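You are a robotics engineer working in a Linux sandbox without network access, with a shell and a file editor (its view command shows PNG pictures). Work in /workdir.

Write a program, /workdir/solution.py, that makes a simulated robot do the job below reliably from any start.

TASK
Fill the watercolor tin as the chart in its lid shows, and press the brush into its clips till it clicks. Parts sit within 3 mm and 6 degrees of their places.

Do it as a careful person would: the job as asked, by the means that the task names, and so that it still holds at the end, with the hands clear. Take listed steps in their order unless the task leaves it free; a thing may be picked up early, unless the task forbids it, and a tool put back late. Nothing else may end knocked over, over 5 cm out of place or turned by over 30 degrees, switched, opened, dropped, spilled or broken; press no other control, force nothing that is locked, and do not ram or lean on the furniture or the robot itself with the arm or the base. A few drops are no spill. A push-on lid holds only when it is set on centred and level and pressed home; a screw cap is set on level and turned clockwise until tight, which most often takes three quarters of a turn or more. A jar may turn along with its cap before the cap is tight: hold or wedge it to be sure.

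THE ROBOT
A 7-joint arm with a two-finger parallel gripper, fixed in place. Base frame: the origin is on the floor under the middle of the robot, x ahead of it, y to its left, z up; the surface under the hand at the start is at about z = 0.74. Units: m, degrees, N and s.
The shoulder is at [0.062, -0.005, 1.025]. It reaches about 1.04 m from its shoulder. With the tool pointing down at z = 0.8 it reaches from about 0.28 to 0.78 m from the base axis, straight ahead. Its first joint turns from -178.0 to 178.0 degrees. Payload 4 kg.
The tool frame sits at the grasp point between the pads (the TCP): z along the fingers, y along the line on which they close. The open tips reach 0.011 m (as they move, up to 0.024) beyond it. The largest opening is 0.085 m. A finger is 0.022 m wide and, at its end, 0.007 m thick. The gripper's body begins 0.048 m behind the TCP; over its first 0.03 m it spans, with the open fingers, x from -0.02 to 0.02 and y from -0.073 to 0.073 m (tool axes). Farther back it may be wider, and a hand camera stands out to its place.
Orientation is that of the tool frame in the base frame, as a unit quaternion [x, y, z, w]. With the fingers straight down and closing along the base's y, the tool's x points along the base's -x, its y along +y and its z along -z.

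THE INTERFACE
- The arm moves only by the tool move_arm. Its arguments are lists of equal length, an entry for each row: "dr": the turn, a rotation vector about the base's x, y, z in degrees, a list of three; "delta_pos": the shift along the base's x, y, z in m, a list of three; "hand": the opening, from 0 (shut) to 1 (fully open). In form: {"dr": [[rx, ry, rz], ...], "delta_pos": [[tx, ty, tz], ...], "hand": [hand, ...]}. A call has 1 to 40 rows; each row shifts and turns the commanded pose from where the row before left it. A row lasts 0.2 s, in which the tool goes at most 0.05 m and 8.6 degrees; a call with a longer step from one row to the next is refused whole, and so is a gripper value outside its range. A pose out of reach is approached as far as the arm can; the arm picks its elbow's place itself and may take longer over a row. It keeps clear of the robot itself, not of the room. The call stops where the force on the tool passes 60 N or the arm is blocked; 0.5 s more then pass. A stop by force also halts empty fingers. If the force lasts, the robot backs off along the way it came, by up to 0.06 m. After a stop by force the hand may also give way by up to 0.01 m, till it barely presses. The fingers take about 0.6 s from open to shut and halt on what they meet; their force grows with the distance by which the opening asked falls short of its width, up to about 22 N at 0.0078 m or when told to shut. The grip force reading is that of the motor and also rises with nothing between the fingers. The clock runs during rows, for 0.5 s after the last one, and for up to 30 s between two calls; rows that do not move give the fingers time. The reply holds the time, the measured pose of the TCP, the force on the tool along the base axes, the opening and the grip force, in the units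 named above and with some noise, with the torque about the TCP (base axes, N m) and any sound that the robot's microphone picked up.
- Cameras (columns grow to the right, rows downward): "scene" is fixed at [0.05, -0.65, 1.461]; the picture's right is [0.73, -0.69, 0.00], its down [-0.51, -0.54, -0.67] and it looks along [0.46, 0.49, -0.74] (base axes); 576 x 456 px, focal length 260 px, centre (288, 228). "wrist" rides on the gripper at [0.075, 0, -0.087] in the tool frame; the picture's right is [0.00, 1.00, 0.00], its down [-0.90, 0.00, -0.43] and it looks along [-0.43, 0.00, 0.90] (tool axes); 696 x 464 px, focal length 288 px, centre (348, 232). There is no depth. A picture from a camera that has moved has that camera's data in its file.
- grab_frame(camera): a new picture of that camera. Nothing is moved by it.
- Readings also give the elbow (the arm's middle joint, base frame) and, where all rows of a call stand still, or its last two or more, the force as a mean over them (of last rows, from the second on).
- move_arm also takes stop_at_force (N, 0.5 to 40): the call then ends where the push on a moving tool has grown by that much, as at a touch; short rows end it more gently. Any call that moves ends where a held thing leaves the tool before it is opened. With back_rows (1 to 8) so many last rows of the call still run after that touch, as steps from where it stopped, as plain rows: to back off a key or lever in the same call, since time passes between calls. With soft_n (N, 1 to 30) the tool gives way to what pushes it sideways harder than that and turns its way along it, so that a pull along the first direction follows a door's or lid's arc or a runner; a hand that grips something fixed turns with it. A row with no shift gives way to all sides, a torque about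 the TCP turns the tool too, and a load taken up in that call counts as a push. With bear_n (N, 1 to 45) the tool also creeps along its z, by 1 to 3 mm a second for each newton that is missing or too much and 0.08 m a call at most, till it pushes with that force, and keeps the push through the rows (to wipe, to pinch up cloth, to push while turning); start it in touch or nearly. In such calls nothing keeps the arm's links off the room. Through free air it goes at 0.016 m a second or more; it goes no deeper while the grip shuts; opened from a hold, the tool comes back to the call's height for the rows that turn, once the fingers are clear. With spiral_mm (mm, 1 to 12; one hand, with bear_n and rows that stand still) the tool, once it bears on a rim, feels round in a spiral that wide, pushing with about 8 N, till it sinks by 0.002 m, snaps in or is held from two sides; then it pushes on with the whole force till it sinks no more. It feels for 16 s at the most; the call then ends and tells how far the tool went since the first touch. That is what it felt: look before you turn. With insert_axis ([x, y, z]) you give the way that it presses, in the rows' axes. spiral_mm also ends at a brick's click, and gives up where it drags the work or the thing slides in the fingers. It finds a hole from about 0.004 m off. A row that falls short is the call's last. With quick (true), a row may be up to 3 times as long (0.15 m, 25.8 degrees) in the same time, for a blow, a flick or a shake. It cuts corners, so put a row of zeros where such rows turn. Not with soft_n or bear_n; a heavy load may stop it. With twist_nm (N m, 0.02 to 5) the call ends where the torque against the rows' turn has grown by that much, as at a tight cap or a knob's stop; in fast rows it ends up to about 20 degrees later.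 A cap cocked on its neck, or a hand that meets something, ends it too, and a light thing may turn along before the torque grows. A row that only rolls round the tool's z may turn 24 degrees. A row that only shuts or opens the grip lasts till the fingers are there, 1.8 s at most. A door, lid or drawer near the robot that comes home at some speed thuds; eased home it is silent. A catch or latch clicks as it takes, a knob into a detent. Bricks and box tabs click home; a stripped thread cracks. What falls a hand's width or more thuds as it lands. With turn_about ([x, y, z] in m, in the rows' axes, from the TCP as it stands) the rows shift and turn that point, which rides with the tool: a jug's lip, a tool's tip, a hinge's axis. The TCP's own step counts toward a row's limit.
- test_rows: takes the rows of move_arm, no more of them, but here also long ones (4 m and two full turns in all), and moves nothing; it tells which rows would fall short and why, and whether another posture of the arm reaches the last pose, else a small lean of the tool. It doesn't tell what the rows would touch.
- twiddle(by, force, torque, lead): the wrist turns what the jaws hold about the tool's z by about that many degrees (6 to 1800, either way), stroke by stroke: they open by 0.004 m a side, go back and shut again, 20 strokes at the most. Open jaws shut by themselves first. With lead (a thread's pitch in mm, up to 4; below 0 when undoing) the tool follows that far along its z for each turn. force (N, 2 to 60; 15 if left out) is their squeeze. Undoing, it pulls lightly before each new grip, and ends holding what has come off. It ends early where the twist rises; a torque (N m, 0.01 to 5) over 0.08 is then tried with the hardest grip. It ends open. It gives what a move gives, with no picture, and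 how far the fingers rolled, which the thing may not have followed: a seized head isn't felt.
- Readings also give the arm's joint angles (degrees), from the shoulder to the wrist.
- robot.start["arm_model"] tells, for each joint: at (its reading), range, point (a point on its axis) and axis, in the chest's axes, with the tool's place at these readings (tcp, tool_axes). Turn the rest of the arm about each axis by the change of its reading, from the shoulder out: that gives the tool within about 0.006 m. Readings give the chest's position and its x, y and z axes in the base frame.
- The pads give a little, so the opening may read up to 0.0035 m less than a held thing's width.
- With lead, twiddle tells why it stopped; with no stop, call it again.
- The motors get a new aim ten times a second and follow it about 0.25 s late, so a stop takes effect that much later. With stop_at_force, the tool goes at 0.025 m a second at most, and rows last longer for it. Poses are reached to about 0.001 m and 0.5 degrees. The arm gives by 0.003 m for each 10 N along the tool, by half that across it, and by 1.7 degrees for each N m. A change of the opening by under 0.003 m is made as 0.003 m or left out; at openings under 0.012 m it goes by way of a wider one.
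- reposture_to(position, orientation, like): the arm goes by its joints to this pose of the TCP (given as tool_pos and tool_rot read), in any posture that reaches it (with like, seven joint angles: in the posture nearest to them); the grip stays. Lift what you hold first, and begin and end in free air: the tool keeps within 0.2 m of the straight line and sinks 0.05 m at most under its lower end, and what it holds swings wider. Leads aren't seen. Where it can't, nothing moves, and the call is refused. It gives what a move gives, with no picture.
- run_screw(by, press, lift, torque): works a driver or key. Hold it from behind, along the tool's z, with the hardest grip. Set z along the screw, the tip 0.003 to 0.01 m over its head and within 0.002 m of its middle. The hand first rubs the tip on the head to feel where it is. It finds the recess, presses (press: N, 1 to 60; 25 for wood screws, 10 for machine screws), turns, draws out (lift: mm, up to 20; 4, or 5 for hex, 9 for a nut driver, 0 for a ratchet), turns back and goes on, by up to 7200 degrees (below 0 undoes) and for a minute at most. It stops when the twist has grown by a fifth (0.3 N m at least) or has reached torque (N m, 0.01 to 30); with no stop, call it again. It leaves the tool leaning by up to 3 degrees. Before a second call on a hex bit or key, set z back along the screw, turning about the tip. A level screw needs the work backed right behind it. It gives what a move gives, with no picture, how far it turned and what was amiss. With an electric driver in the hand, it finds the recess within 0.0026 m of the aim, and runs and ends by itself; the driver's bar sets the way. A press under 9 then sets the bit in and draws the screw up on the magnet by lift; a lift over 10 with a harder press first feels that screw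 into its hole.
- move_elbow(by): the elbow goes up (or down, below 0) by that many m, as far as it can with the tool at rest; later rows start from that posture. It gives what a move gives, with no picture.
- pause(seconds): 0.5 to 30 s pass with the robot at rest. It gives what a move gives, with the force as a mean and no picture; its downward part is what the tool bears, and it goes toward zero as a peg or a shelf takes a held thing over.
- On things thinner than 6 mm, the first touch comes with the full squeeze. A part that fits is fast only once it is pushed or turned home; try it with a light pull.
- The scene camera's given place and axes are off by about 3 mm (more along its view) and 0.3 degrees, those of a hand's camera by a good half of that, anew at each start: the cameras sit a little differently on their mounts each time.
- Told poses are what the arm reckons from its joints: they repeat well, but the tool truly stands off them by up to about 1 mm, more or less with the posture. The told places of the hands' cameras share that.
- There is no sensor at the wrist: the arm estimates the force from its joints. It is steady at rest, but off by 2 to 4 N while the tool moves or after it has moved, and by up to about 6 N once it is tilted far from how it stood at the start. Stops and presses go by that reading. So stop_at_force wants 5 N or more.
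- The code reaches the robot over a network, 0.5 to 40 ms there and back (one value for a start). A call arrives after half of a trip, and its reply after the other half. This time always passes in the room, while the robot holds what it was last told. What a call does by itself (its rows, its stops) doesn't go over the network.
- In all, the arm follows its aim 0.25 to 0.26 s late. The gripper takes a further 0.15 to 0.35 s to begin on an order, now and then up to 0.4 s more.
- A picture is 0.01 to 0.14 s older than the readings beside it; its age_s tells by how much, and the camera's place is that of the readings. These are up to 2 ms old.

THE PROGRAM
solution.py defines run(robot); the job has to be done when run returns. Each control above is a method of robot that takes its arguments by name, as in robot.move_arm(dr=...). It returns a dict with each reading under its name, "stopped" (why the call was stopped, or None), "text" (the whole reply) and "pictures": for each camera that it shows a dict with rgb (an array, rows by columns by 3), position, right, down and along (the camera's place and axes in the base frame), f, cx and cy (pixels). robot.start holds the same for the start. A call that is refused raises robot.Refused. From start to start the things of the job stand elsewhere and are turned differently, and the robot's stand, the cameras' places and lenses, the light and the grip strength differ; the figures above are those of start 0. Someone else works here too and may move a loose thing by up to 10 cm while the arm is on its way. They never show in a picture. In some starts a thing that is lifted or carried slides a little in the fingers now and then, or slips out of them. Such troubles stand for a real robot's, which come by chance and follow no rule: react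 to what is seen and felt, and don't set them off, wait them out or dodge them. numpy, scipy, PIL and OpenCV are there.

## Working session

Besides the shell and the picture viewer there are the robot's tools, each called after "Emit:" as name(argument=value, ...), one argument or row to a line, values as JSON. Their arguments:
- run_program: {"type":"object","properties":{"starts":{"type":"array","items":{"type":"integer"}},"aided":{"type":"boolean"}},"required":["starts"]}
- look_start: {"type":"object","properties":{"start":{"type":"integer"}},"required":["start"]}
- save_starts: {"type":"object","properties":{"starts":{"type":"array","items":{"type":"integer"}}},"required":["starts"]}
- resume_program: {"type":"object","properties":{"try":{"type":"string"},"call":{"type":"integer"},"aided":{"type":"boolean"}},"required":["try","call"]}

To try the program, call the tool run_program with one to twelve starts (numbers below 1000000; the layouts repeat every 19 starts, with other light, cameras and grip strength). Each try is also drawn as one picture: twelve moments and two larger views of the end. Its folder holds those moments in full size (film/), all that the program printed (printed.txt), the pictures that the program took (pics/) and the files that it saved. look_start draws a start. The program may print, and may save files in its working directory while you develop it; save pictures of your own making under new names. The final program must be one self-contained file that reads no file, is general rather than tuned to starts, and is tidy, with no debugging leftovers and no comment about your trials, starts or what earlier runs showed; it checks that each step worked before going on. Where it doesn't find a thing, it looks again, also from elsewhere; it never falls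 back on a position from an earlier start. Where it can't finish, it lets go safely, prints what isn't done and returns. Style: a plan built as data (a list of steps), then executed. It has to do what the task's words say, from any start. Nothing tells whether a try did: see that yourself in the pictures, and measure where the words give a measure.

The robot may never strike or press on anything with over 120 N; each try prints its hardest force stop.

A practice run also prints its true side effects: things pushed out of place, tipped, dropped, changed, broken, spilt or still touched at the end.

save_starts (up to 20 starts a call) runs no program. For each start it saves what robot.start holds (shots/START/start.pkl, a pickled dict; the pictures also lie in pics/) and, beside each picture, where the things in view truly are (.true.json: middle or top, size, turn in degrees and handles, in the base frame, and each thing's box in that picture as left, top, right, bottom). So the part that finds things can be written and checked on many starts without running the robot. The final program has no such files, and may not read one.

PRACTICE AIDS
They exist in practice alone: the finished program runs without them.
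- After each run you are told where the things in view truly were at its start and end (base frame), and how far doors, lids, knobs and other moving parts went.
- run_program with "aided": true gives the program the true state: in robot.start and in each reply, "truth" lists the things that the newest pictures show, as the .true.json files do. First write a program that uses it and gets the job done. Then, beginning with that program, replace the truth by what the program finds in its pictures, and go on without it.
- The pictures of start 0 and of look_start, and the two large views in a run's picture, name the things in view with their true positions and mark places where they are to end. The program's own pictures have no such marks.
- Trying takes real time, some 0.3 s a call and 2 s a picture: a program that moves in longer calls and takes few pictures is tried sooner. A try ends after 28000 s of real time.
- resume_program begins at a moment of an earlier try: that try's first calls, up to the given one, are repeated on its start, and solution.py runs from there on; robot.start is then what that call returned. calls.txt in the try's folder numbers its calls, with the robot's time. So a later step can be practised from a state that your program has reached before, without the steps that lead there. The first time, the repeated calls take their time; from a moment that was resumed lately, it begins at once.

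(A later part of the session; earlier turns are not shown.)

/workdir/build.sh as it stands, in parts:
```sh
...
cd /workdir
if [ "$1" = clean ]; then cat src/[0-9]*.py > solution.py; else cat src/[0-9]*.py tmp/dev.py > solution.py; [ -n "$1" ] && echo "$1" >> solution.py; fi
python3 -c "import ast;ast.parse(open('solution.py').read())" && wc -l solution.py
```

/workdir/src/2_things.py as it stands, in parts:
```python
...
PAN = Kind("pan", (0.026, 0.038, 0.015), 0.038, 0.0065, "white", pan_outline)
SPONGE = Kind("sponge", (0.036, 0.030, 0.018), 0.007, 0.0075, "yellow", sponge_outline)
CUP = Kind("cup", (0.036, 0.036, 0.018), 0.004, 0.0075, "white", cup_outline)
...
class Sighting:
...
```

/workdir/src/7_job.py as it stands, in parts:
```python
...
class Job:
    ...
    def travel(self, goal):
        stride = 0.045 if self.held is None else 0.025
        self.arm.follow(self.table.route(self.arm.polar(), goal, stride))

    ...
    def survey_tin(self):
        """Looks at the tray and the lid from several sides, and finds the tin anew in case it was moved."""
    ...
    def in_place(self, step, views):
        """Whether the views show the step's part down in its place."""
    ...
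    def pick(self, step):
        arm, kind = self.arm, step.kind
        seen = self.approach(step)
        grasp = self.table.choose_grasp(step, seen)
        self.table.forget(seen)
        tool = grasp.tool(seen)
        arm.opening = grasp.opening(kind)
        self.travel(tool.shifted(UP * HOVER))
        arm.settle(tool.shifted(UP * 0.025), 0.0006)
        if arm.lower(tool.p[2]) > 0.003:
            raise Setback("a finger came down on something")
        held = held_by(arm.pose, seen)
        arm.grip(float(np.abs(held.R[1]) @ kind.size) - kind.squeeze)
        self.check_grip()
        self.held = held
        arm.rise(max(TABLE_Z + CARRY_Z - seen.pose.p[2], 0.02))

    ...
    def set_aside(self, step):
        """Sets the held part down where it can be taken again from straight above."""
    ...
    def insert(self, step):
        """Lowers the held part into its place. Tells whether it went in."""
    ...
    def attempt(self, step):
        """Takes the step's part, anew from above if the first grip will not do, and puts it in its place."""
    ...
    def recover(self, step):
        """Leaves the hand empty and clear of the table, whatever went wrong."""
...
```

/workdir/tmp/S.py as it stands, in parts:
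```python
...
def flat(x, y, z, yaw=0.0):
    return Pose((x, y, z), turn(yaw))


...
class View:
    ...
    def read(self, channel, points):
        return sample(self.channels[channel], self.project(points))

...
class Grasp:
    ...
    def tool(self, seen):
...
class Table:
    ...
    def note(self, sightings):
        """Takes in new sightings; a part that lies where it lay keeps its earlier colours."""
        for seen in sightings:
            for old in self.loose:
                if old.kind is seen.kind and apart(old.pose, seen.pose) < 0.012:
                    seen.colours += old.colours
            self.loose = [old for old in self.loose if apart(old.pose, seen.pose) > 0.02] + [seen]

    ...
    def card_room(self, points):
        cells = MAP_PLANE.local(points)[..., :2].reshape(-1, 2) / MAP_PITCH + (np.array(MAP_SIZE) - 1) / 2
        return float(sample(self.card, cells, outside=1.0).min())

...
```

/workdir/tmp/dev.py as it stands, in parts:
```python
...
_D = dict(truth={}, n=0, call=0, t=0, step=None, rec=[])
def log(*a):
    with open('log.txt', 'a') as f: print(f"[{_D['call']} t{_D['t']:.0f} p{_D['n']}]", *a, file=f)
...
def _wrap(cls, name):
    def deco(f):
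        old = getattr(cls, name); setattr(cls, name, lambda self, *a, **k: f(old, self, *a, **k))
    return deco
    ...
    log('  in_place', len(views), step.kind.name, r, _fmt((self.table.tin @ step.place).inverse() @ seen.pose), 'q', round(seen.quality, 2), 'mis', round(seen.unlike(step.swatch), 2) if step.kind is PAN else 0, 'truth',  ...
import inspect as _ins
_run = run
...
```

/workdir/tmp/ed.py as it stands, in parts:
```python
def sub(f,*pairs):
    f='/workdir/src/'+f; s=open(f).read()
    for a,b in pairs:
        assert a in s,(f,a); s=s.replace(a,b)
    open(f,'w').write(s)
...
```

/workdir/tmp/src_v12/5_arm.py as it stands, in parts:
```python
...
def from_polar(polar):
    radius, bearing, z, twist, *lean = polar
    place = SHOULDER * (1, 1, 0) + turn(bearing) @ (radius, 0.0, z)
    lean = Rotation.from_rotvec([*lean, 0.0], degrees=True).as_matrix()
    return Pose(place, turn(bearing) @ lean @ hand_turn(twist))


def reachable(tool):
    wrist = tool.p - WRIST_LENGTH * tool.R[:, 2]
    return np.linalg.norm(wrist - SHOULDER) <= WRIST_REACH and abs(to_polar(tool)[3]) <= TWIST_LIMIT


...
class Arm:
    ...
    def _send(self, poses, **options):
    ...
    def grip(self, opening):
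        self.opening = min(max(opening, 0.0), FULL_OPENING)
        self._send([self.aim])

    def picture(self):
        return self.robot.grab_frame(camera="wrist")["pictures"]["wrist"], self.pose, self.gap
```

View /workdir/tmp/o.png

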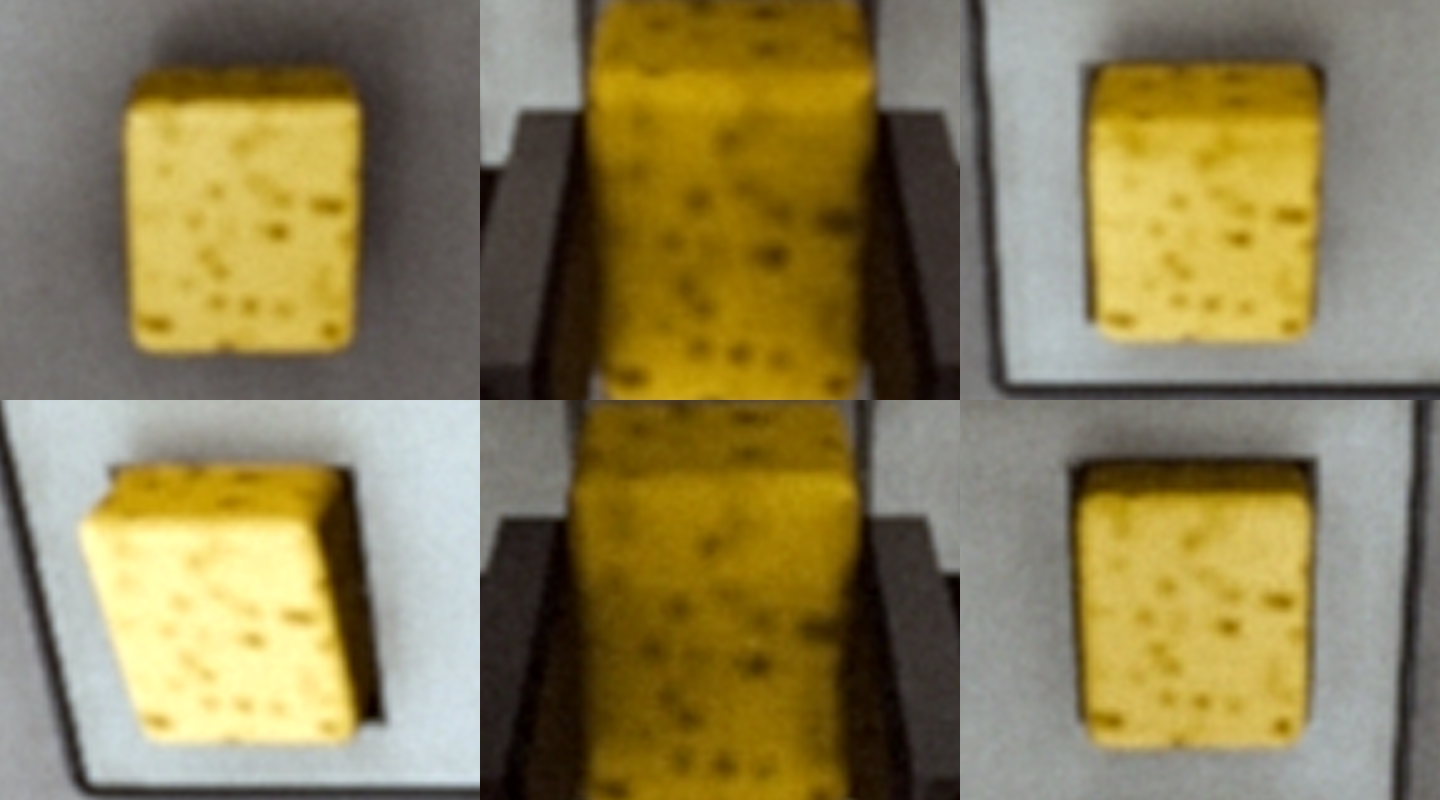

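```bash
cd /workdir && rm -rf tmp/src_v13 && cp -r src tmp/src_v13 && python3 - <<'E'
import sys; sys.path.insert(0,'tmp')
from ed import *
sub('5_arm.py',('''    def picture(self):''','''    def clasp(self, opening):
        """Closes on a part, and gives a soft one time to settle between the pads."""
        self.grip(opening)
        self._send([self.aim] * 4)

    def picture(self):'''))
sub('7_job.py',("arm.grip(float(np.abs(held.R[1]) @ kind.size) - kind.squeeze)","arm.clasp(float(np.abs(held.R[1]) @ kind.size) - kind.squeeze)"))
sub('2_things.py',('(0.036, 0.030, 0.018), 0.007,','(0.036, 0.030, 0.018), 0.008,'))
s=open('tmp/dev.py').read()
s=s.replace("import inspect as _ins","""_LOOP = 0
@_wrap(Job, 'execute')
def _(old, self, plan):
    if not _LOOP: return old(self, plan)
    step = plan[0]; tb = self.table; g = np.random.default_rng(int(tb.tin.p[1] * 1e5) % 1000)
    for k in range(_LOOP):
        try:
            self.trim = np.array([[0, 2.8, -2.8][k % 3] * MM * _OFF, 0, 0])
            try: self.attempt(step)
            except Setback as e:
                if 'sit' not in str(e): self.recover(step); continue
            if k in (1, 2, 3): self.survey_tin(); self.in_place(step, _D['views'])
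            if k == _LOOP - 1: break
            t = _D['truth'][_D['name']]; tb.loose = [s for s in tb.loose if s.kind is not step.kind]
            tb.note([Sighting(step.kind, flat(*t['centre'][:2], t['centre'][2] - .009, t['yaw']), stray=True)])
            self.pick(step); tool = self.arm.aim
            for _ in range(50):
                goal = from_polar(np.r_[g.uniform(.4, .68), g.uniform(-45, 45), tool.p[2], g.uniform(-90, 90), 0, 0])
                if reachable(goal) and tb.card_room(goal.p) > .15: break
            self.travel(goal); self.set_aside(step)
        except Setback as e: log('  LOOP SETBACK', e); self.recover(step)
    return []
_OFF = 1
import inspect as _ins""")
open('tmp/dev.py','w').write(s)
E
./build.sh '_ONLY=[12];_LOOP=5'
```

```text
1541 solution.py
```

Emit:
run_program(
  starts=[32,28,34,35,36,37],
  aided=true,
)

```text
start 32: the program ran to its end; ended at 176 s after 121 calls; force stops 0; side effects: none; picture: runs/015_start32/film.png
truly, at the start (base frame, m): watercolor tin middle [0.613, 0.101, 0.75], turned -83.0 degrees; teal watercolor pan middle [0.393, 0.201, 0.747], turned 178.0 degrees; red watercolor pan middle [0.445, 0.433, 0.747], turned 76.0 degrees; black watercolor pan middle [0.649, 0.387, 0.747], turned -52.0 degrees; yellow watercolor pan middle [0.412, 0.372, 0.747], turned 105.0 degrees; pink watercolor pan middle [0.574, 0.423, 0.747], turned 101.0 degrees; brown watercolor pan middle [0.689, 0.328, 0.747], turned 5.0 degrees; green watercolor pan middle [0.394, -0.156, 0.747], turned 58.0 degrees; white watercolor pan middle [0.646, -0.331, 0.747], turned 5.0 degrees; purple watercolor pan middle [0.44, 0.002, 0.747], turned 54.0 degrees; orange watercolor pan middle [0.529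, -0.337, 0.747], turned -178.0 degrees; grey watercolor pan middle [0.681, -0.112, 0.747], turned -73.0 degrees; blue watercolor pan middle [0.813, -0.076, 0.747], turned 78.0 degrees; small mixing cup middle [0.732, -0.389, 0.749], turned -167.0 degrees; yellow lifting sponge middle [0.644, 0.462, 0.749], turned -41.0 degrees; watercolor brush middle [0.607, -0.19, 0.754], turned -107.0 degrees
truly, at the end (base frame, m): watercolor tin middle [0.613, 0.101, 0.75], turned -83.0 degrees; teal watercolor pan middle [0.393, 0.201, 0.747], turned 178.0 degrees; red watercolor pan middle [0.445, 0.433, 0.747], turned 76.0 degrees; black watercolor pan middle [0.649, 0.387, 0.747], turned -52.0 degrees; yellow watercolor pan middle [0.412, 0.372, 0.747], turned 105.0 degrees; pink watercolor pan middle [0.574, 0.423, 0.747], turned 101.0 degrees; brown watercolor pan middle [0.689, 0.328, 0.747], turned 5.0 degrees; green watercolor pan middle [0.394, -0.156, 0.747], turned 58.0 degrees; white watercolor pan middle [0.646, -0.331, 0.747], turned 5.0 degrees; purple watercolor pan middle [0.44, 0.002, 0.747], turned 54.0 degrees; orange watercolor pan middle [0.529, -0.337, 0.747], turned -178.0 degrees; grey watercolor pan middle [0.681, -0.112, 0.747], turned -73.0 degrees; blue watercolor pan middle [0.813, -0.076, 0.747], turned 78.0 degrees; small mixing cup middle [0.732, -0.389, 0.749], turned -167.0 degrees; yellow lifting sponge middle [0.587, -0.017, 0.757], turned -83.0 degrees; watercolor brush middle [0.607, -0.19, 0.754], turned -107.0 degrees

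start 28: the program ran to its end; ended at 316 s after 233 calls; force stops 0; side effects: none; picture: runs/015_start28/film.png
truly, at the start (base frame, m): watercolor tin middle [0.597, 0.169, 0.75], turned -90.0 degrees; teal watercolor pan middle [0.721, 0.336, 0.747], turned -164.0 degrees; red watercolor pan middle [0.471, 0.142, 0.747], turned 80.0 degrees; black watercolor pan middle [0.622, 0.382, 0.747], turned -113.0 degrees; yellow watercolor pan middle [0.389, 0.451, 0.747], turned 6.0 degrees; pink watercolor pan middle [0.413, 0.377, 0.747], turned 24.0 degrees; brown watercolor pan middle [0.478, 0.47, 0.747], turned 162.0 degrees; green watercolor pan middle [0.731, -0.299, 0.747], turned 63.0 degrees; white watercolor pan middle [0.554, -0.133, 0.747], turned 78.0 degrees; purple watercolor pan middle [0.936, 0.005, 0.747], turned -169.0 degrees; orange watercolor pan middle [0.379, 0.022, 0.747], turned 96.0 degrees; grey watercolor pan middle [0.62, -0.036, 0.747], turned -117.0 degrees; blue watercolor pan middle [0.61, -0.178, 0.747], turned -179.0 degrees; small mixing cup middle [0.458, -0.232, 0.749], turned 133.0 degrees; yellow lifting sponge middle [0.677, 0.654, 0.749], turned -59.0 degrees; watercolor brush middle [0.725, -0.124, 0.754], turned -87.0 degrees
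truly, at the end (base frame, m): watercolor tin middle [0.597, 0.169, 0.75], turned -90.0 degrees; teal watercolor pan middle [0.721, 0.336, 0.747], turned -164.0 degrees; red watercolor pan middle [0.471, 0.142, 0.747], turned 80.0 degrees; black watercolor pan middle [0.622, 0.382, 0.747], turned -113.0 degrees; yellow watercolor pan middle [0.389, 0.451, 0.747], turned 6.0 degrees; pink watercolor pan middle [0.413, 0.377, 0.747], turned 24.0 degrees; brown watercolor pan middle [0.478, 0.47, 0.747], turned 162.0 degrees; green watercolor pan middle [0.731, -0.299, 0.747], turned 63.0 degrees; white watercolor pan middle [0.554, -0.133, 0.747], turned 78.0 degrees; purple watercolor pan middle [0.936, 0.005, 0.747], turned -169.0 degrees; orange watercolor pan middle [0.379, 0.022, 0.747], turned 96.0 degrees; grey watercolor pan middle [0.62, -0.036, 0.747], turned -117.0 degrees; blue watercolor pan middle [0.61, -0.178, 0.747], turned -179.0 degrees; small mixing cup middle [0.458, -0.232, 0.749], turned 133.0 degrees; yellow lifting sponge middle [0.556, 0.061, 0.758], turned -91.0 degrees; watercolor brush middle [0.725, -0.124, 0.754], turned -87.0 degrees

start 34: the program ran to its end; ended at 272 s after 223 calls; force stops 0; side effects: none; picture: runs/015_start34/film.png
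truly, at the start (base frame, m): watercolor tin middle [0.553, 0.069, 0.75], turned 174.0 degrees; teal watercolor pan middle [0.6, 0.349, 0.747], turned -104.0 degrees; red watercolor pan middle [0.628, 0.43, 0.747], turned 35.0 degrees; black watercolor pan middle [0.646, 0.28, 0.747], turned -109.0 degrees; yellow watercolor pan middle [0.668, 0.345, 0.747], turned 78.0 degrees; pink watercolor pan middle [0.547, 0.365, 0.747], turned -169.0 degrees; brown watercolor pan middle [0.375, 0.2, 0.747], turned -3.0 degrees; green watercolor pan middle [0.679, 0.196, 0.747], turned 152.0 degrees; white watercolor pan middle [0.872, -0.128, 0.747], turned 28.0 degrees; purple watercolor pan middle [0.589, -0.277, 0.747], turned 83.0 degrees; orange watercolor pan middle [0.484, -0.196, 0.747], turned 40.0 degrees; grey watercolor pan middle [0.539, -0.42, 0.747], turned 119.0 degrees; blue watercolor pan middle [0.615, -0.205, 0.747], turned -13.0 degrees; small mixing cup middle [0.783, -0.014, 0.749], turned 178.0 degrees; yellow lifting sponge middle [0.727, 0.287, 0.749], turned 139.0 degrees; watercolor brush middle [0.72, -0.264, 0.754], turned -89.0 degrees
truly, at the end (base frame, m): watercolor tin middle [0.553, 0.069, 0.75], turned 174.0 degrees; teal watercolor pan middle [0.6, 0.349, 0.747], turned -104.0 degrees; red watercolor pan middle [0.628, 0.43, 0.747], turned 35.0 degrees; black watercolor pan middle [0.646, 0.28, 0.747], turned -109.0 degrees; yellow watercolor pan middle [0.668, 0.345, 0.747], turned 78.0 degrees; pink watercolor pan middle [0.547, 0.365, 0.747], turned -169.0 degrees; brown watercolor pan middle [0.375, 0.2, 0.747], turned -3.0 degrees; green watercolor pan middle [0.679, 0.196, 0.747], turned 152.0 degrees; white watercolor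 pan middle [0.872, -0.128, 0.747], turned 28.0 degrees; purple watercolor pan middle [0.589, -0.277, 0.747], turned 83.0 degrees; blue watercolor pan middle [0.615, -0.205, 0.747], turned -13.0 degrees; small mixing cup middle [0.783, -0.014, 0.749], turned 178.0 degrees; yellow lifting sponge middle [0.45, 0.121, 0.758], turned -7.0 degrees; watercolor brush middle [0.72, -0.264, 0.754], turned -89.0 degrees; watercolor tin lid middle [0.537, -0.076, 0.743], turned to 180.0 degrees (shut 0.0, open 180.0); brush rest middle [0.721, -0.264, 0.747], turned -89.0 degrees
truly, parts that move: watercolor tin lid turns from 0 (shut) to 180 (open) degrees: 180 at the start, 180 to 180 on the way, 180 at the end

start 35: the program ran to its end; ended at 306 s after 226 calls; force stops 0; side effects: none; picture: runs/015_start35/film.png
truly, at the start (base frame, m): watercolor tin middle [0.563, 0.079, 0.75], turned 111.0 degrees; teal watercolor pan middle [0.356, 0.268, 0.747], turned 174.0 degrees; red watercolor pan middle [0.463, 0.402, 0.747], turned -78.0 degrees; black watercolor pan middle [0.611, 0.358, 0.747], turned 110.0 degrees; yellow watercolor pan middle [0.638, 0.301, 0.747], turned -86.0 degrees; pink watercolor pan middle [0.659, 0.567, 0.747], turned -59.0 degrees; brown watercolor pan middle [0.529, 0.42, 0.747], turned 167.0 degrees; green watercolor pan middle [0.619, -0.237, 0.747], turned -76.0 degrees; white watercolor pan middle [0.722, -0.066, 0.747], turned 82.0 degrees; purple watercolor pan middle [0.501, -0.223, 0.747], turned 67.0 degrees; orange watercolor pan middle [0.636, -0.396, 0.747], turned 24.0 degrees; grey watercolor pan middle [0.537, -0.32, 0.747], turned 69.0 degrees; blue watercolor pan middle [0.627, -0.136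, 0.747], turned 115.0 degrees; small mixing cup middle [0.838, -0.075, 0.749], turned -11.0 degrees; yellow lifting sponge middle [0.745, 0.092, 0.749], turned -14.0 degrees; watercolor brush middle [0.699, -0.224, 0.754], turned -88.0 degrees
truly, at the end (base frame, m): watercolor tin middle [0.563, 0.079, 0.75], turned 111.0 degrees; teal watercolor pan middle [0.356, 0.268, 0.747], turned 174.0 degrees; red watercolor pan middle [0.463, 0.402, 0.747], turned -78.0 degrees; black watercolor pan middle [0.611, 0.358, 0.747], turned 110.0 degrees; yellow watercolor pan middle [0.638, 0.301, 0.747], turned -86.0 degrees; green watercolor pan middle [0.619, -0.237, 0.747], turned -76.0 degrees; white watercolor pan middle [0.722, -0.066, 0.747], turned 82.0 degrees; purple watercolor pan middle [0.501, -0.223, 0.747], turned 67.0 degrees; orange watercolor pan middle [0.636, -0.396, 0.747], turned 24.0 degrees; grey watercolor pan middle [0.537, -0.32, 0.747], turned 69.0 degrees; blue watercolor pan middle [0.627, -0.136, 0.747], turned 115.0 degrees; small mixing cup middle [0.838, -0.075, 0.749], turned -11.0 degrees; yellow lifting sponge middle [0.561, 0.199, 0.758], turned 111.0 degrees; watercolor brush middle [0.699, -0.224, 0.754], turned -88.0 degrees; watercolor tin lid middle [0.426, 0.027, 0.743], turned to 180.0 degrees (shut 0.0, open 180.0)
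truly, parts that move: watercolor tin lid turns from 0 (shut) to 180 (open) degrees: 180 at the start, 180 to 180 on the way, 180 at the end

start 36: the program ran to its end; ended at 260 s after 196 calls; force stops 0; side effects: none; picture: runs/015_start36/film.png
truly, at the start (base frame, m): watercolor tin middle [0.595, 0.067, 0.75], turned -90.0 degrees; teal watercolor pan middle [0.481, 0.091, 0.747], turned 74.0 degrees; red watercolor pan middle [0.444, 0.235, 0.747], turned 156.0 degrees; black watercolor pan middle [0.619, 0.405, 0.747], turned -174.0 degrees; yellow watercolor pan middle [0.444, -0.03, 0.747], turned -134.0 degrees; pink watercolor pan middle [0.574, 0.321, 0.747], turned 42.0 degrees; brown watercolor pan middle [0.652, 0.254, 0.747], turned -67.0 degrees; green watercolor pan middle [0.555, -0.323, 0.747], turned 25.0 degrees; white watercolor pan middle [0.811, -0.165, 0.747], turned -74.0 degrees; purple watercolor pan middle [0.715, -0.13, 0.747], turned -86.0 degrees; orange watercolor pan middle [0.462, -0.253, 0.747], turned 38.0 degrees; grey watercolor pan middle [0.378, -0.041, 0.747], turned -95.0 degrees; blue watercolor pan middle [0.491, -0.188, 0.747], turned -111.0 degrees; small mixing cup middle [0.761, -0.329, 0.749], turned -6.0 degrees; yellow lifting sponge middle [0.406, 0.327, 0.749], turned -6.0 degrees; watercolor brush middle [0.67, -0.258, 0.754], turned -113.0 degrees
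truly, at the end (base frame, m): watercolor tin middle [0.596, 0.067, 0.75], turned -90.0 degrees; teal watercolor pan middle [0.481, 0.091, 0.747], turned 74.0 degrees; red watercolor pan middle [0.444, 0.235, 0.747], turned 156.0 degrees; black watercolor pan middle [0.619, 0.405, 0.747], turned -174.0 degrees; yellow watercolor pan middle [0.444, -0.03, 0.747], turned -134.0 degrees; pink watercolor pan middle [0.574, 0.321, 0.747], turned 42.0 degrees; brown watercolor pan middle [0.652, 0.254, 0.747], turned -67.0 degrees; green watercolor pan middle [0.555, -0.323, 0.747], turned 25.0 degrees; white watercolor pan middle [0.811, -0.165, 0.747], turned -74.0 degrees; purple watercolor pan middle [0.715, -0.13, 0.747], turned -86.0 degrees; orange watercolor pan middle [0.462, -0.253, 0.747], turned 38.0 degrees; grey watercolor pan middle [0.378, -0.041, 0.747], turned -95.0 degrees; blue watercolor pan middle [0.491, -0.188, 0.747], turned -111.0 degrees; yellow lifting sponge middle [0.555, -0.045, 0.754], turned -90.0 degrees; watercolor brush middle [0.67, -0.258, 0.754], turned -113.0 degrees; watercolor tin lid middle [0.742, 0.067, 0.743], turned to 180.0 degrees (shut 0.0, open 180.0)
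truly, parts that move: watercolor tin lid turns from 0 (shut) to 180 (open) degrees: 180 at the start, 180 to 180 on the way, 180 at the end

start 37: the program ran to its end; ended at 322 s after 245 calls; force stops 0; side effects: none; picture: runs/015_start37/film.png
truly, at the start (base frame, m): watercolor tin middle [0.561, 0.089, 0.75], turned -110.0 degrees; teal watercolor pan middle [0.353, 0.305, 0.747], turned 119.0 degrees; red watercolor pan middle [0.686, 0.341, 0.747], turned 30.0 degrees; black watercolor pan middle [0.537, 0.447, 0.747], turned -163.0 degrees; yellow watercolor pan middle [0.597, 0.364, 0.747], turned 53.0 degrees; pink watercolor pan middle [0.543, 0.311, 0.747], turned 83.0 degrees; brown watercolor pan middle [0.485, 0.29, 0.747], turned 36.0 degrees; green watercolor pan middle [0.536, -0.116, 0.747], turned -91.0 degrees; white watercolor pan middle [0.581, -0.182, 0.747], turned -20.0 degrees; purple watercolor pan middle [0.842, -0.187, 0.747], turned -107.0 degrees; orange watercolor pan middle [0.411, -0.118, 0.747], turned 174.0 degrees; grey watercolor pan middle [0.585, -0.496, 0.747], turned -122.0 degrees; blue watercolor pan middle [0.784, -0.185, 0.747], turned 16.0 degrees; small mixing cup middle [0.582, -0.281, 0.749], turned 161.0 degrees; yellow lifting sponge middle [0.554, 0.529, 0.749], turned -35.0 degrees; watercolor brush middle [0.688, -0.215, 0.754], turned -62.0 degrees
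truly, at the end (base frame, m): watercolor tin middle [0.561, 0.089, 0.75], turned -110.0 degrees; teal watercolor pan middle [0.353, 0.305, 0.747], turned 119.0 degrees; red watercolor pan middle [0.686, 0.341, 0.747], turned 30.0 degrees; black watercolor pan middle [0.537, 0.447, 0.747], turned -163.0 degrees; yellow watercolor pan middle [0.597, 0.364, 0.747], turned 53.0 degrees; pink watercolor pan middle [0.543, 0.311, 0.747], turned 83.0 degrees; brown watercolor pan middle [0.485, 0.29, 0.747], turned 36.0 degrees; green watercolor pan middle [0.536, -0.116, 0.747], turned -91.0 degrees; white watercolor pan middle [0.581, -0.182, 0.747], turned -20.0 degrees; purple watercolor pan middle [0.842, -0.187, 0.747], turned -107.0 degrees; orange watercolor pan middle [0.411, -0.118, 0.747], turned 174.0 degrees; grey watercolor pan middle [0.585, -0.496, 0.747], turned -122.0 degrees; blue watercolor pan middle [0.784, -0.185, 0.747], turned 16.0 degrees; small mixing cup middle [0.582, -0.281, 0.749], turned 161.0 degrees; yellow lifting sponge middle [0.486, 0.001, 0.758], turned 70.0 degrees; watercolor brush middle [0.688, -0.215, 0.754], turned -62.0 degrees
```

```bash
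cd /workdir && grep -E "==|grasp|STOP|SETBACK|held change|lower|in_place" runs/015_start32/log.txt | cut -c1-170 | head -60; for d in runs/015*; do echo $d; grep -E "SETBACK|STOP" $d/log.txt | cut -c1-130; done | grep -v "not sit"
```

```text
[28 t33 p13] == yellow lifting sponge
[28 t33 p13]   grasp [270, 10, 0, 0, 0, 0.006] r 0.745 room 19.1 cpu 0.0
[30 t55 p14]   grasp [270, 10, 0, 0, 0, 0.006] r 0.746 room 19.0 cpu 0.0
[34 t61 p14]   lower -1.4 drift [-0.3 -0.3] F 1.7
[36 t63 p14]     STOP row 4: the held thing left the tool None [-0.2, 1.3, 0.3] [0.642, 0.4587, 0.7713]
[37 t64 p14]     STOP row 3: the held thing left the tool None [-2.0, 0.8, 0.8] [0.6422, 0.4588, 0.8047]
[37 t64 p14]   SETBACK the arm was stopped: stopped in row 3: the held thing left the tool; the commanded pose is now the measured one
[39 t67 p14] == yellow lifting sponge
[41 t69 p15]   grasp [270, 5, 0, 0, 0, 0.006] r 0.74 room 22.5 cpu 0.0
[43 t72 p16]   grasp [270, 5, 0, 0, 0, 0.006] r 0.74 room 21.9 cpu 0.0
[48 t81 p16]   lower -0.4 drift [-0.2 -0.7] F 1.8
[49 t83 p16]     STOP row 1: the held thing left the tool None [0.7, 0.6, 1.3] [0.6399, 0.4545, 0.7719]
[50 t84 p16]     STOP row 4: the held thing left the tool None [0.3, 0.5, 1.0] [0.6396, 0.4541, 0.7711]
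[51 t86 p16]     STOP row 3: the held thing left the tool None [-0.4, 0.5, 0.0] [0.6395, 0.454, 0.804]
[51 t86 p16]   SETBACK the arm was stopped: stopped in row 3: the held thing left the tool; the commanded pose is now the measured one
[53 t88 p16] == yellow lifting sponge
[55 t90 p17]   grasp [270, 5, 0, 0, 0, 0.006] r 0.738 room 21.3 cpu 0.0
[57 t93 p18]   grasp [270, 5, 0, 0, 0, 0.006] r 0.738 room 21.3 cpu 0.0
[60 t98 p18]   lower -0.1 drift [ 0.1 -0. ] F 2.5
[65 t104 p19]   held change [-0.1  0.6 -4.2] [ 0.1  0.  -0. ] gap 0.0297 mid [582.9 332.6 778.3] truth ([0.584, 0.334, 0.782], -39.0, 0)
[67 t107 p19]   lower -0.3 drift [0.2 0.2] F 1.7
[69 t110 p19]   grasp [180, 0, 0, 0, 0, 0.006] r 0.621 room 27.7 cpu 0.0
[71 t113 p20]   grasp [180, 0, 0, 0, 0, 0.006] r 0.622 room 26.7 cpu 0.0
[75 t118 p20]   lower -0.8 drift [0.2 0.2] F 1.2
[77 t120 p20]     STOP row 4: the held thing left the tool None [-0.1, 1.3, 0.8] [0.584, 0.3349, 0.7712]
[78 t122 p20]     STOP row 3: the held thing left the tool None [-0.7, 1.1, -0.7] [0.5842, 0.3349, 0.8039]
[78 t122 p20]   SETBACK the arm was stopped: stopped in row 3: the held thing left the tool; the commanded pose is now the measured one
[80 t124 p20] == yellow lifting sponge
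[82 t126 p21]   grasp [180, 0, 0, 0, 0, 0.006] r 0.622 room 27.3 cpu 0.0
[84 t130 p22]   grasp [180, 0, 0, 0, 0, 0.006] r 0.622 room 26.9 cpu 0.0
[88 t136 p22]   lower -0.0 drift [ 0.4 -0.5] F 1.2
[89 t138 p22]     STOP row 1: the held thing left the tool None [0.1, 1.6, 0.9] [0.5843, 0.3337, 0.7721]
[90 t140 p22]     STOP row 4: the held thing left the tool None [0.0, 1.5, 1.4] [0.5843, 0.3336, 0.772]
[91 t141 p22]     STOP row 3: the held thing left the tool None [0.1, 0.9, 1.1] [0.5845, 0.3334, 0.8045]
[91 t141 p22]   SETBACK the arm was stopped: stopped in row 3: the held thing left the tool; the commanded pose is now the measured one
[93 t143 p22] == yellow lifting sponge
[95 t146 p23]   grasp [180, 0, 0, 0, 0, 0.006] r 0.622 room 26.9 cpu 0.0
[97 t149 p24]   grasp [180, 0, 0, 0, 0, 0.006] r 0.622 room 26.6 cpu 0.0
[104 t158 p24]   lower -0.2 drift [-0.2 -0.2] F 0.6
[106 t160 p24]     STOP row 3: the held thing left the tool None [-0.7, 0.8, 0.2] [0.5839, 0.3334, 0.7714]
[109 t165 p25]   held change [ 0.4  0.1 -2.3] [-0.1  0.3 -0. ] gap 0.0234 mid [585.1 -14.6 780.1] truth ([0.585, -0.015, 0.782], -83.0, 0)
[116 t173 p25]   lower 1.6 drift [0.4 0.8] F 4.6
[121 t176 p27]   in_place 2 sponge True [2.9 0.3 2.4] [-0.3 -4.7  0.1] q 0.6 mis 0 truth ([0.587, -0.017, 0.757], -83.0, 10) yellow
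runs/015_start28
runs/015_start32
[36 t63 p14]     STOP row 4: the held thing left the tool None [-0.2, 1.3, 0.3] [0.642, 0.4587, 0.7713]
[37 t64 p14]     STOP row 3: the held thing left the tool None [-2.0, 0.8, 0.8] [0.6422, 0.4588, 0.8047]
[37 t64 p14]   SETBACK the arm was stopped: stopped in row 3: the held thing left the tool; the commanded pose is now the measured
[49 t83 p16]     STOP row 1: the held thing left the tool None [0.7, 0.6, 1.3] [0.6399, 0.4545, 0.7719]
[50 t84 p16]     STOP row 4: the held thing left the tool None [0.3, 0.5, 1.0] [0.6396, 0.4541, 0.7711]
[51 t86 p16]     STOP row 3: the held thing left the tool None [-0.4, 0.5, 0.0] [0.6395, 0.454, 0.804]
[51 t86 p16]   SETBACK the arm was stopped: stopped in row 3: the held thing left the tool; the commanded pose is now the measured
[77 t120 p20]     STOP row 4: the held thing left the tool None [-0.1, 1.3, 0.8] [0.584, 0.3349, 0.7712]
[78 t122 p20]     STOP row 3: the held thing left the tool None [-0.7, 1.1, -0.7] [0.5842, 0.3349, 0.8039]
[78 t122 p20]   SETBACK the arm was stopped: stopped in row 3: the held thing left the tool; the commanded pose is now the measure
[89 t138 p22]     STOP row 1: the held thing left the tool None [0.1, 1.6, 0.9] [0.5843, 0.3337, 0.7721]
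[90 t140 p22]     STOP row 4: the held thing left the tool None [0.0, 1.5, 1.4] [0.5843, 0.3336, 0.772]
[91 t141 p22]     STOP row 3: the held thing left the tool None [0.1, 0.9, 1.1] [0.5845, 0.3334, 0.8045]
[91 t141 p22]   SETBACK the arm was stopped: stopped in row 3: the held thing left the tool; the commanded pose is now the measure
[106 t160 p24]     STOP row 3: the held thing left the tool None [-0.7, 0.8, 0.2] [0.5839, 0.3334, 0.7714]
runs/015_start34
[53 t81 p17]     STOP row 3: the held thing left the tool None [-0.4, -0.5, 0.9] [0.4471, 0.1215, 0.7788]
[98 t131 p28]     STOP row 2: the held thing left the tool None [-0.4, -0.8, 0.9] [0.4489, 0.1212, 0.7801]
runs/015_start35
[42 t69 p15]     STOP row 7: F None [0.6, 0.2, 1.1] [0.561, 0.1984, 0.7818]
runs/015_start36
[72 t104 p19]     STOP row 4: the held thing left the tool None [0.2, -0.8, 2.4] [0.5569, -0.1722, 0.8038]
[72 t104 p19]   SETBACK the arm was stopped: stopped in row 4: the held thing left the tool; the commanded pose is now the measure
[88 t124 p22]     STOP row 7: F None [1.6, -1.0, 1.9] [0.5545, -0.0415, 0.7808]
[113 t155 p30]     STOP row 3: the held thing left the tool None [1.3, 1.2, 0.6] [0.5552, -0.0429, 0.7797]
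[119 t165 p31]     STOP row 6: F None [-2.3, -1.2, 2.5] [0.6214, -0.1549, 0.7732]
[187 t252 p44]     STOP row 7: F None [-0.9, 2.0, 2.4] [0.5552, -0.0467, 0.7826]
runs/015_start37
```

```bash
cd /workdir && awk '($1>=33&&$1<=38)||($1>=47&&$1<=52)||($1>=59&&$1<=65)||($1>=74&&$1<=79)||($1>=87&&$1<=92)||($1>=104&&$1<=109)' runs/015_start32/moves.txt | sed -E 's/\[[^]]*\] \[[^]]*\]//' ; echo; for d in 28 34 35 36 37; do echo $d; sed -E 's/\[[^]]*\] \[[^]]*\]//' runs/015_start$d/moves.txt | awk '{a[NR]=$0; if($3==4 && $4<0.034 && p3==1) print a[NR-1], "|", $0; p3=$3}' | sed -E 's/\[[^]]*\]//g'; done;  awk '($1>=66&&$1<=73)' runs/015_start36/moves.txt | sed -E 's/\[[^]]*\] \[[^]]*\]//'
```

```text
33 58.8 2  0.0479 0.0 [-0.6, 1.4, 3.0]
34 60.7 7  0.0479 0.2 [-0.5, 1.1, 1.7]
35 61.8 1  0.0287 4.3 [-0.4, 0.6, 3.7]
36 63.0 4  0.029 5.7 [-0.2, 1.3, 0.3]
37 64.4 3  0.0283 0.0 [-2.0, 0.8, 0.8]
38 65.5 1  0.0353 0.1 [-1.8, 0.7, 0.4]
47 78.8 2  0.0479 0.0 [0.5, 1.6, 1.4]
48 80.7 7  0.0479 0.0 [1.1, 0.3, 1.8]
49 82.9 1  0.0315 6.6 [0.7, 0.6, 1.3]
50 84.3 4  0.0325 9.7 [0.3, 0.5, 1.0]
51 85.6 3  0.0276 0.0 [-0.4, 0.5, 0.0]
52 86.7 1  0.0347 0.0 [-0.2, 0.6, -0.2]
59 96.2 3  0.0479 0.0 [-0.6, 0.2, 2.4]
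60 98.1 7  0.0479 0.0 [-0.5, 1.7, 2.5]
61 99.4 1  0.0297 3.0 [-0.4, 1.5, 3.8]
62 100.8 4  0.0297 2.4 [-0.2, 1.7, 4.2]
63 101.9 3  0.0297 2.6 [0.0, -0.4, 1.8]
64 104.2 7  0.0297 2.7 [-0.1, 1.2, 0.8]
74 116.0 2  0.0423 0.0 [-0.7, 0.5, 0.9]
75 117.9 7  0.0423 0.1 [-0.4, 1.6, 1.2]
76 119.2 1  0.0203 16.1 [-1.4, 1.3, 4.8]
77 120.3 4  0.0241 7.9 [-0.1, 1.3, 0.8]
78 121.5 3  0.0231 0.0 [-0.7, 1.1, -0.7]
79 122.6 1  0.0304 0.0 [-0.6, 1.0, -0.8]
87 133.8 2  0.042 0.1 [-0.6, 2.3, 0.1]
88 135.7 7  0.042 0.0 [-0.3, 1.3, 1.2]
89 137.7 1  0.0248 6.1 [0.1, 1.6, 0.9]
90 139.6 4  0.0259 10.4 [0.0, 1.5, 1.4]
91 141.1 3  0.0255 0.0 [0.1, 0.9, 1.1]
92 142.0 1  0.0318 0.1 [0.0, 0.7, 1.1]
104 157.5 7  0.0423 0.1 [-0.8, 0.6, 0.6]
105 158.8 1  0.0206 14.2 [-0.6, 0.8, 0.3]
106 159.6 4  0.0262 1.6 [-0.7, 0.8, 0.2]
107 161.3 3  0.0234 3.2 [-0.9, 1.7, 0.6]
108 165.3 17  0.0234 3.2 [0.8, 1.7, 0.7]

28
34 61.4 1  0.0296 3.3  | 35 62.7 4  0.0296 2.8 
49 83.2 1  0.024 3.7  | 50 84.6 4  0.024 3.0 
67 104.8 1  0.0236 3.1  | 68 106.1 4  0.0236 3.8 
82 125.1 1  0.024 3.4  | 83 126.4 4  0.024 2.9 
112 162.3 1  0.024 3.4  | 113 163.6 4  0.024 3.0 
127 181.6 1  0.0231 4.2  | 128 182.9 4  0.0236 3.8 
157 218.1 1  0.024 3.4  | 158 219.4 4  0.024 3.0 
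173 239.9 1  0.0236 3.9  | 174 241.2 4  0.0236 3.1 
204 278.8 1  0.024 2.5  | 205 280.1 4  0.024 3.0 
221 301.7 1  0.0236 3.6  | 222 303.0 4  0.0236 3.8 
34
35 58.5 1  0.0236 3.3  | 36 59.8 4  0.0236 3.9 
52 80.5 1  0.0199 20.2  | 53 81.3 4  0.0236 5.5 
67 97.7 1  0.0232 4.5  | 68 99.0 4  0.0232 3.7 
97 130.0 1  0.0228 14.6  | 98 130.6 4  0.0236 3.7 
114 150.5 1  0.0236 3.2  | 115 151.8 4  0.0236 3.3 
145 183.9 1  0.0236 3.4  | 146 185.3 4  0.0236 3.5 
160 203.6 1  0.0236 3.4  | 161 204.9 4  0.0236 4.4 
194 239.9 1  0.0236 4.0  | 195 241.2 4  0.0236 3.9 
209 258.1 1  0.0236 3.6  | 210 259.4 4  0.0236 3.4 
35
34 56.2 1  0.0241 3.0  | 35 57.5 4  0.0241 3.2 
52 79.7 1  0.0237 3.2  | 53 81.1 4  0.0237 3.5 
67 101.0 1  0.0233 4.0  | 68 102.3 4  0.0233 3.7 
100 141.9 1  0.0233 3.8  | 101 143.2 4  0.0233 3.8 
116 165.4 1  0.0237 3.8  | 117 166.8 4  0.0237 3.1 
146 207.1 1  0.0233 3.6  | 147 208.4 4  0.0233 3.8 
161 226.9 1  0.0237 3.4  | 162 228.2 4  0.0241 3.1 
194 266.8 1  0.0233 4.2  | 195 268.1 4  0.0233 3.9 
210 288.3 1  0.0237 3.8  | 211 289.6 4  0.0237 3.0 
36
35 56.5 1  0.0238 3.0  | 36 57.8 4  0.0238 3.9 
54 81.1 1  0.0231 4.4  | 55 82.4 4  0.0228 4.1 
69 99.8 1  0.0231 4.1  | 70 101.1 4  0.0231 3.5 
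82 115.8 1  0.0238 3.0  | 83 117.1 4  0.0238 3.9 
112 153.9 1  0.0185 14.9  | 113 154.7 4  0.0238 3.7 
130 178.4 1  0.0231 4.1  | 131 179.7 4  0.0228 4.6 
166 222.9 1  0.0238 4.1  | 167 224.2 4  0.0238 3.5 
181 242.4 1  0.0238 3.0  | 182 243.7 4  0.0238 2.9 
37
34 59.2 1  0.0293 3.0  | 35 60.5 4  0.0293 2.5 
50 80.2 1  0.0231 3.7  | 51 81.5 4  0.0237 4.0 
72 106.0 1  0.0231 3.3  | 73 107.3 4  0.0237 4.0 
87 127.3 1  0.0237 3.2  | 88 128.6 4  0.0237 3.4 
117 164.0 1  0.0237 3.4  | 118 165.3 4  0.0237 3.3 
135 189.2 1  0.0237 3.2  | 136 190.5 4  0.0237 3.5 
168 228.4 1  0.0237 3.7  | 169 229.7 4  0.0237 3.7 
183 248.6 1  0.0237 3.5  | 184 249.9 4  0.0237 3.4 
212 284.2 1  0.0237 3.0  | 213 285.5 4  0.0237 2.5 
229 305.0 1  0.0237 3.3  | 230 306.3 4  0.0237 3.7 
66 95.6 2  0.0416 0.0 [0.7, -0.6, -0.2]
67 96.7 3  0.0416 0.1 [1.4, 1.0, 2.2]
68 98.6 7  0.0416 0.1 [0.4, 1.0, 3.9]
69 99.8 1  0.0231 4.1 [0.7, 0.3, 4.6]
70 101.1 4  0.0231 3.5 [0.9, 0.3, 4.7]
71 102.8 3  0.0228 4.1 [-1.1, -0.5, 1.2]
72 104.1 10  0.0224 0.1 [0.2, -0.8, 2.4]
73 105.2 1  0.0297 0.0 [0.1, -0.9, 2.4]
```

```bash
cd /workdir && cat > solution.py <<'E'
def run(robot):
    def go(hands):
        n=len(hands); o=robot.move_arm(dr=[[0,0,0]]*n,delta_pos=[[0,0,0]]*n,hand=[h/85 for h in hands])
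        return f"{o['finger_gap']*1000:.1f}/{o['grasp_force']:.0f}{'*' if o['stopped'] else ''}"
    f=open('log.txt','w')
    modes={'direct28':[[28]],'rows':[[37,34,31,28]],'calls':[[37],[34],[31],[28]],'two':[[34],[28]],'near':[[38],[28]],'direct31':[[31]],'direct24':[[24]]}
    for rep in range(4):
        for m,seq in modes.items():
            out=[go(s) for s in seq]; h=seq[-1][-1]
            out+=['|']+[go([h]*3) for _ in range(4)]
            print(m,*out,file=f,flush=True); go([46]); go([46])
E
```

```text
(no output)
```

Emit:
resume_program(
  try="015_start32",
  call=34,
)

```text
start 32: the program ran to its end; ended at 311 s after 216 calls; force stops 0; side effects: none; picture: runs/016_start32/film.png
truly, at the start (base frame, m): watercolor tin middle [0.613, 0.101, 0.75], turned -83.0 degrees; teal watercolor pan middle [0.393, 0.201, 0.747], turned 178.0 degrees; red watercolor pan middle [0.445, 0.433, 0.747], turned 76.0 degrees; black watercolor pan middle [0.649, 0.387, 0.747], turned -52.0 degrees; yellow watercolor pan middle [0.412, 0.372, 0.747], turned 105.0 degrees; pink watercolor pan middle [0.574, 0.423, 0.747], turned 101.0 degrees; brown watercolor pan middle [0.689, 0.328, 0.747], turned 5.0 degrees; green watercolor pan middle [0.394, -0.156, 0.747], turned 58.0 degrees; white watercolor pan middle [0.646, -0.331, 0.747], turned 5.0 degrees; purple watercolor pan middle [0.44, 0.002, 0.747], turned 54.0 degrees; orange watercolor pan middle [0.529, -0.337, 0.747], turned -178.0 degrees; grey watercolor pan middle [0.681, -0.112, 0.747], turned -73.0 degrees; blue watercolor pan middle [0.813, -0.076, 0.747], turned 78.0 degrees; small mixing cup middle [0.732, -0.389, 0.749], turned -167.0 degrees; yellow lifting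 sponge middle [0.644, 0.462, 0.749], turned -41.0 degrees; watercolor brush middle [0.607, -0.19, 0.754], turned -107.0 degrees
truly, at the end (base frame, m): watercolor tin middle [0.613, 0.101, 0.75], turned -83.0 degrees; teal watercolor pan middle [0.393, 0.201, 0.747], turned 178.0 degrees; red watercolor pan middle [0.445, 0.433, 0.747], turned 76.0 degrees; black watercolor pan middle [0.649, 0.387, 0.747], turned -52.0 degrees; yellow watercolor pan middle [0.412, 0.372, 0.747], turned 105.0 degrees; pink watercolor pan middle [0.574, 0.423, 0.747], turned 101.0 degrees; brown watercolor pan middle [0.689, 0.328, 0.747], turned 5.0 degrees; green watercolor pan middle [0.394, -0.156, 0.747], turned 58.0 degrees; white watercolor pan middle [0.646, -0.331, 0.747], turned 5.0 degrees; purple watercolor pan middle [0.44, 0.002, 0.747], turned 54.0 degrees; orange watercolor pan middle [0.529, -0.337, 0.747], turned -178.0 degrees; grey watercolor pan middle [0.681, -0.112, 0.747], turned -73.0 degrees; blue watercolor pan middle [0.813, -0.076, 0.747], turned 78.0 degrees; small mixing cup middle [0.732, -0.389, 0.749], turned -167.0 degrees; yellow lifting sponge middle [0.643, 0.457, 0.749], turned -40.0 degrees; watercolor brush middle [0.607, -0.19, 0.754], turned -107.0 degrees
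```

```bash
cd /workdir && sort -s -k1,1 runs/016_start32/log.txt
```

```text
calls 37.1/0 34.7/1 31.8/1* 30.1/7* | 29.7/6* 27.6/5 29.0/3 29.0/3
calls 36.7/0 34.7/1 30.8/2 30.4/5* | 29.0/3 29.0/3 29.0/3 29.0/3
calls 37.1/0 33.3/1 31.1/2 24.8/12 | 28.7/5* 29.7/4* 28.7/3 28.7/4
calls 37.1/0 33.3/1 31.1/2 25.9/15 | 29.0/5* 29.0/3 29.0/3 29.0/3
direct24 25.9/6 | 25.9/6 25.9/6 25.9/6 25.9/6
direct24 25.9/5 | 25.9/6 25.9/6 25.9/6 25.9/6
direct24 25.9/6 | 25.9/6 25.9/6 25.9/6 25.9/6
direct24 25.9/6 | 25.9/6 25.9/6 25.9/6 25.9/6
direct28 28.7/4 | 29.0/6* 30.4/9* 29.0/6* 29.0/3*
direct28 29.0/3 | 29.0/3 29.0/3 29.0/3 29.0/3
direct28 29.0/4 | 29.0/3 29.0/3 29.0/2 29.0/3
direct28 30.1/7* | 29.7/5* 28.7/5* 29.7/7* 28.7/6*
direct31 31.8/2 | 31.8/1 31.8/1 31.8/2 31.8/2
direct31 31.8/2 | 31.8/1 31.8/1 31.8/2 31.8/1
direct31 31.8/2 | 31.8/2 31.8/1 31.8/2 31.8/2
direct31 33.9/4* | 30.8/2 30.8/2 30.8/2 30.8/2
near 38.1/0 29.7/6* | 29.0/3 29.0/3 29.0/3 29.0/3
near 37.4/0 29.0/3 | 29.0/3 29.0/3 29.0/3 29.0/3
near 38.5/0 28.0/6 | 33.3/9* 29.0/4* 34.3/9* 31.1/10*
near 37.4/0 29.7/4 | 29.0/2 29.0/3 29.0/3 29.0/3
rows 29.0/3 | 29.0/3 29.0/3 29.0/3 29.0/3
rows 29.7/7* | 30.8/6* 29.0/3 29.0/3 29.0/3
rows 27.6/4 | 27.6/4 27.6/4 27.6/4 27.6/4
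rows 28.7/7 | 38.1/0* 29.7/3 29.7/3 29.7/3
two 34.3/1 33.9/2* | 28.7/4* 33.6/9* 29.0/5* 29.0/3
two 34.3/1 28.7/4 | 28.7/3 28.7/3 28.7/4 28.7/4
two 34.3/0* 30.8/4* | 29.0/5* 32.9/8* 29.7/4 29.7/3
two 34.7/1 27.3/6 | 27.3/4 27.3/5 27.3/4 27.3/5
```

```bash
cd /workdir && cat > solution.py <<'E'
def run(robot):
    def go(hands):
        n=len(hands); o=robot.move_arm(dr=[[0,0,0]]*n,delta_pos=[[0,0,0]]*n,hand=[h/85 for h in hands])
        return f"{o['finger_gap']*1000:.1f}/{o['grasp_force']:.0f}{'*' if o['stopped'] else ''}"
    f=open('log.txt','w'); w=round(robot.start['finger_gap']*1000)-12
    for rep in range(8):
        for sq in (10,12,14,17):
            h=w-sq; out=[go([h]),'|']+[go([h]*3) for _ in range(3)]
            print(sq,*out,file=f,flush=True); go([w+12]); go([w+12])
E
```

```text
(no output)
```

Emit:
resume_program(
  try="015_start32",
  call=34,
)

```text
start 32: the program ran to its end; ended at 279 s after 192 calls; force stops 0; side effects: none; picture: runs/017_start32/film.png
truly, at the start (base frame, m): watercolor tin middle [0.613, 0.101, 0.75], turned -83.0 degrees; teal watercolor pan middle [0.393, 0.201, 0.747], turned 178.0 degrees; red watercolor pan middle [0.445, 0.433, 0.747], turned 76.0 degrees; black watercolor pan middle [0.649, 0.387, 0.747], turned -52.0 degrees; yellow watercolor pan middle [0.412, 0.372, 0.747], turned 105.0 degrees; pink watercolor pan middle [0.574, 0.423, 0.747], turned 101.0 degrees; brown watercolor pan middle [0.689, 0.328, 0.747], turned 5.0 degrees; green watercolor pan middle [0.394, -0.156, 0.747], turned 58.0 degrees; white watercolor pan middle [0.646, -0.331, 0.747], turned 5.0 degrees; purple watercolor pan middle [0.44, 0.002, 0.747], turned 54.0 degrees; orange watercolor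 pan middle [0.529, -0.337, 0.747], turned -178.0 degrees; grey watercolor pan middle [0.681, -0.112, 0.747], turned -73.0 degrees; blue watercolor pan middle [0.813, -0.076, 0.747], turned 78.0 degrees; small mixing cup middle [0.732, -0.389, 0.749], turned -167.0 degrees; yellow lifting sponge middle [0.644, 0.462, 0.749], turned -41.0 degrees; watercolor brush middle [0.607, -0.19, 0.754], turned -107.0 degrees
truly, at the end (base frame, m): watercolor tin middle [0.613, 0.101, 0.75], turned -83.0 degrees; teal watercolor pan middle [0.393, 0.201, 0.747], turned 178.0 degrees; red watercolor pan middle [0.445, 0.433, 0.747], turned 76.0 degrees; black watercolor pan middle [0.649, 0.387, 0.747], turned -52.0 degrees; yellow watercolor pan middle [0.412, 0.372, 0.747], turned 105.0 degrees; pink watercolor pan middle [0.574, 0.423, 0.747], turned 101.0 degrees; brown watercolor pan middle [0.689, 0.328, 0.747], turned 5.0 degrees; green watercolor pan middle [0.394, -0.156, 0.747], turned 58.0 degrees; white watercolor pan middle [0.646, -0.331, 0.747], turned 5.0 degrees; purple watercolor pan middle [0.44, 0.002, 0.747], turned 54.0 degrees; orange watercolor pan middle [0.529, -0.337, 0.747], turned -178.0 degrees; grey watercolor pan middle [0.681, -0.112, 0.747], turned -73.0 degrees; blue watercolor pan middle [0.813, -0.076, 0.747], turned 78.0 degrees; small mixing cup middle [0.732, -0.389, 0.749], turned -167.0 degrees; yellow lifting sponge middle [0.644, 0.46, 0.749], turned -40.0 degrees; watercolor brush middle [0.607, -0.19, 0.754], turned -107.0 degrees
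```

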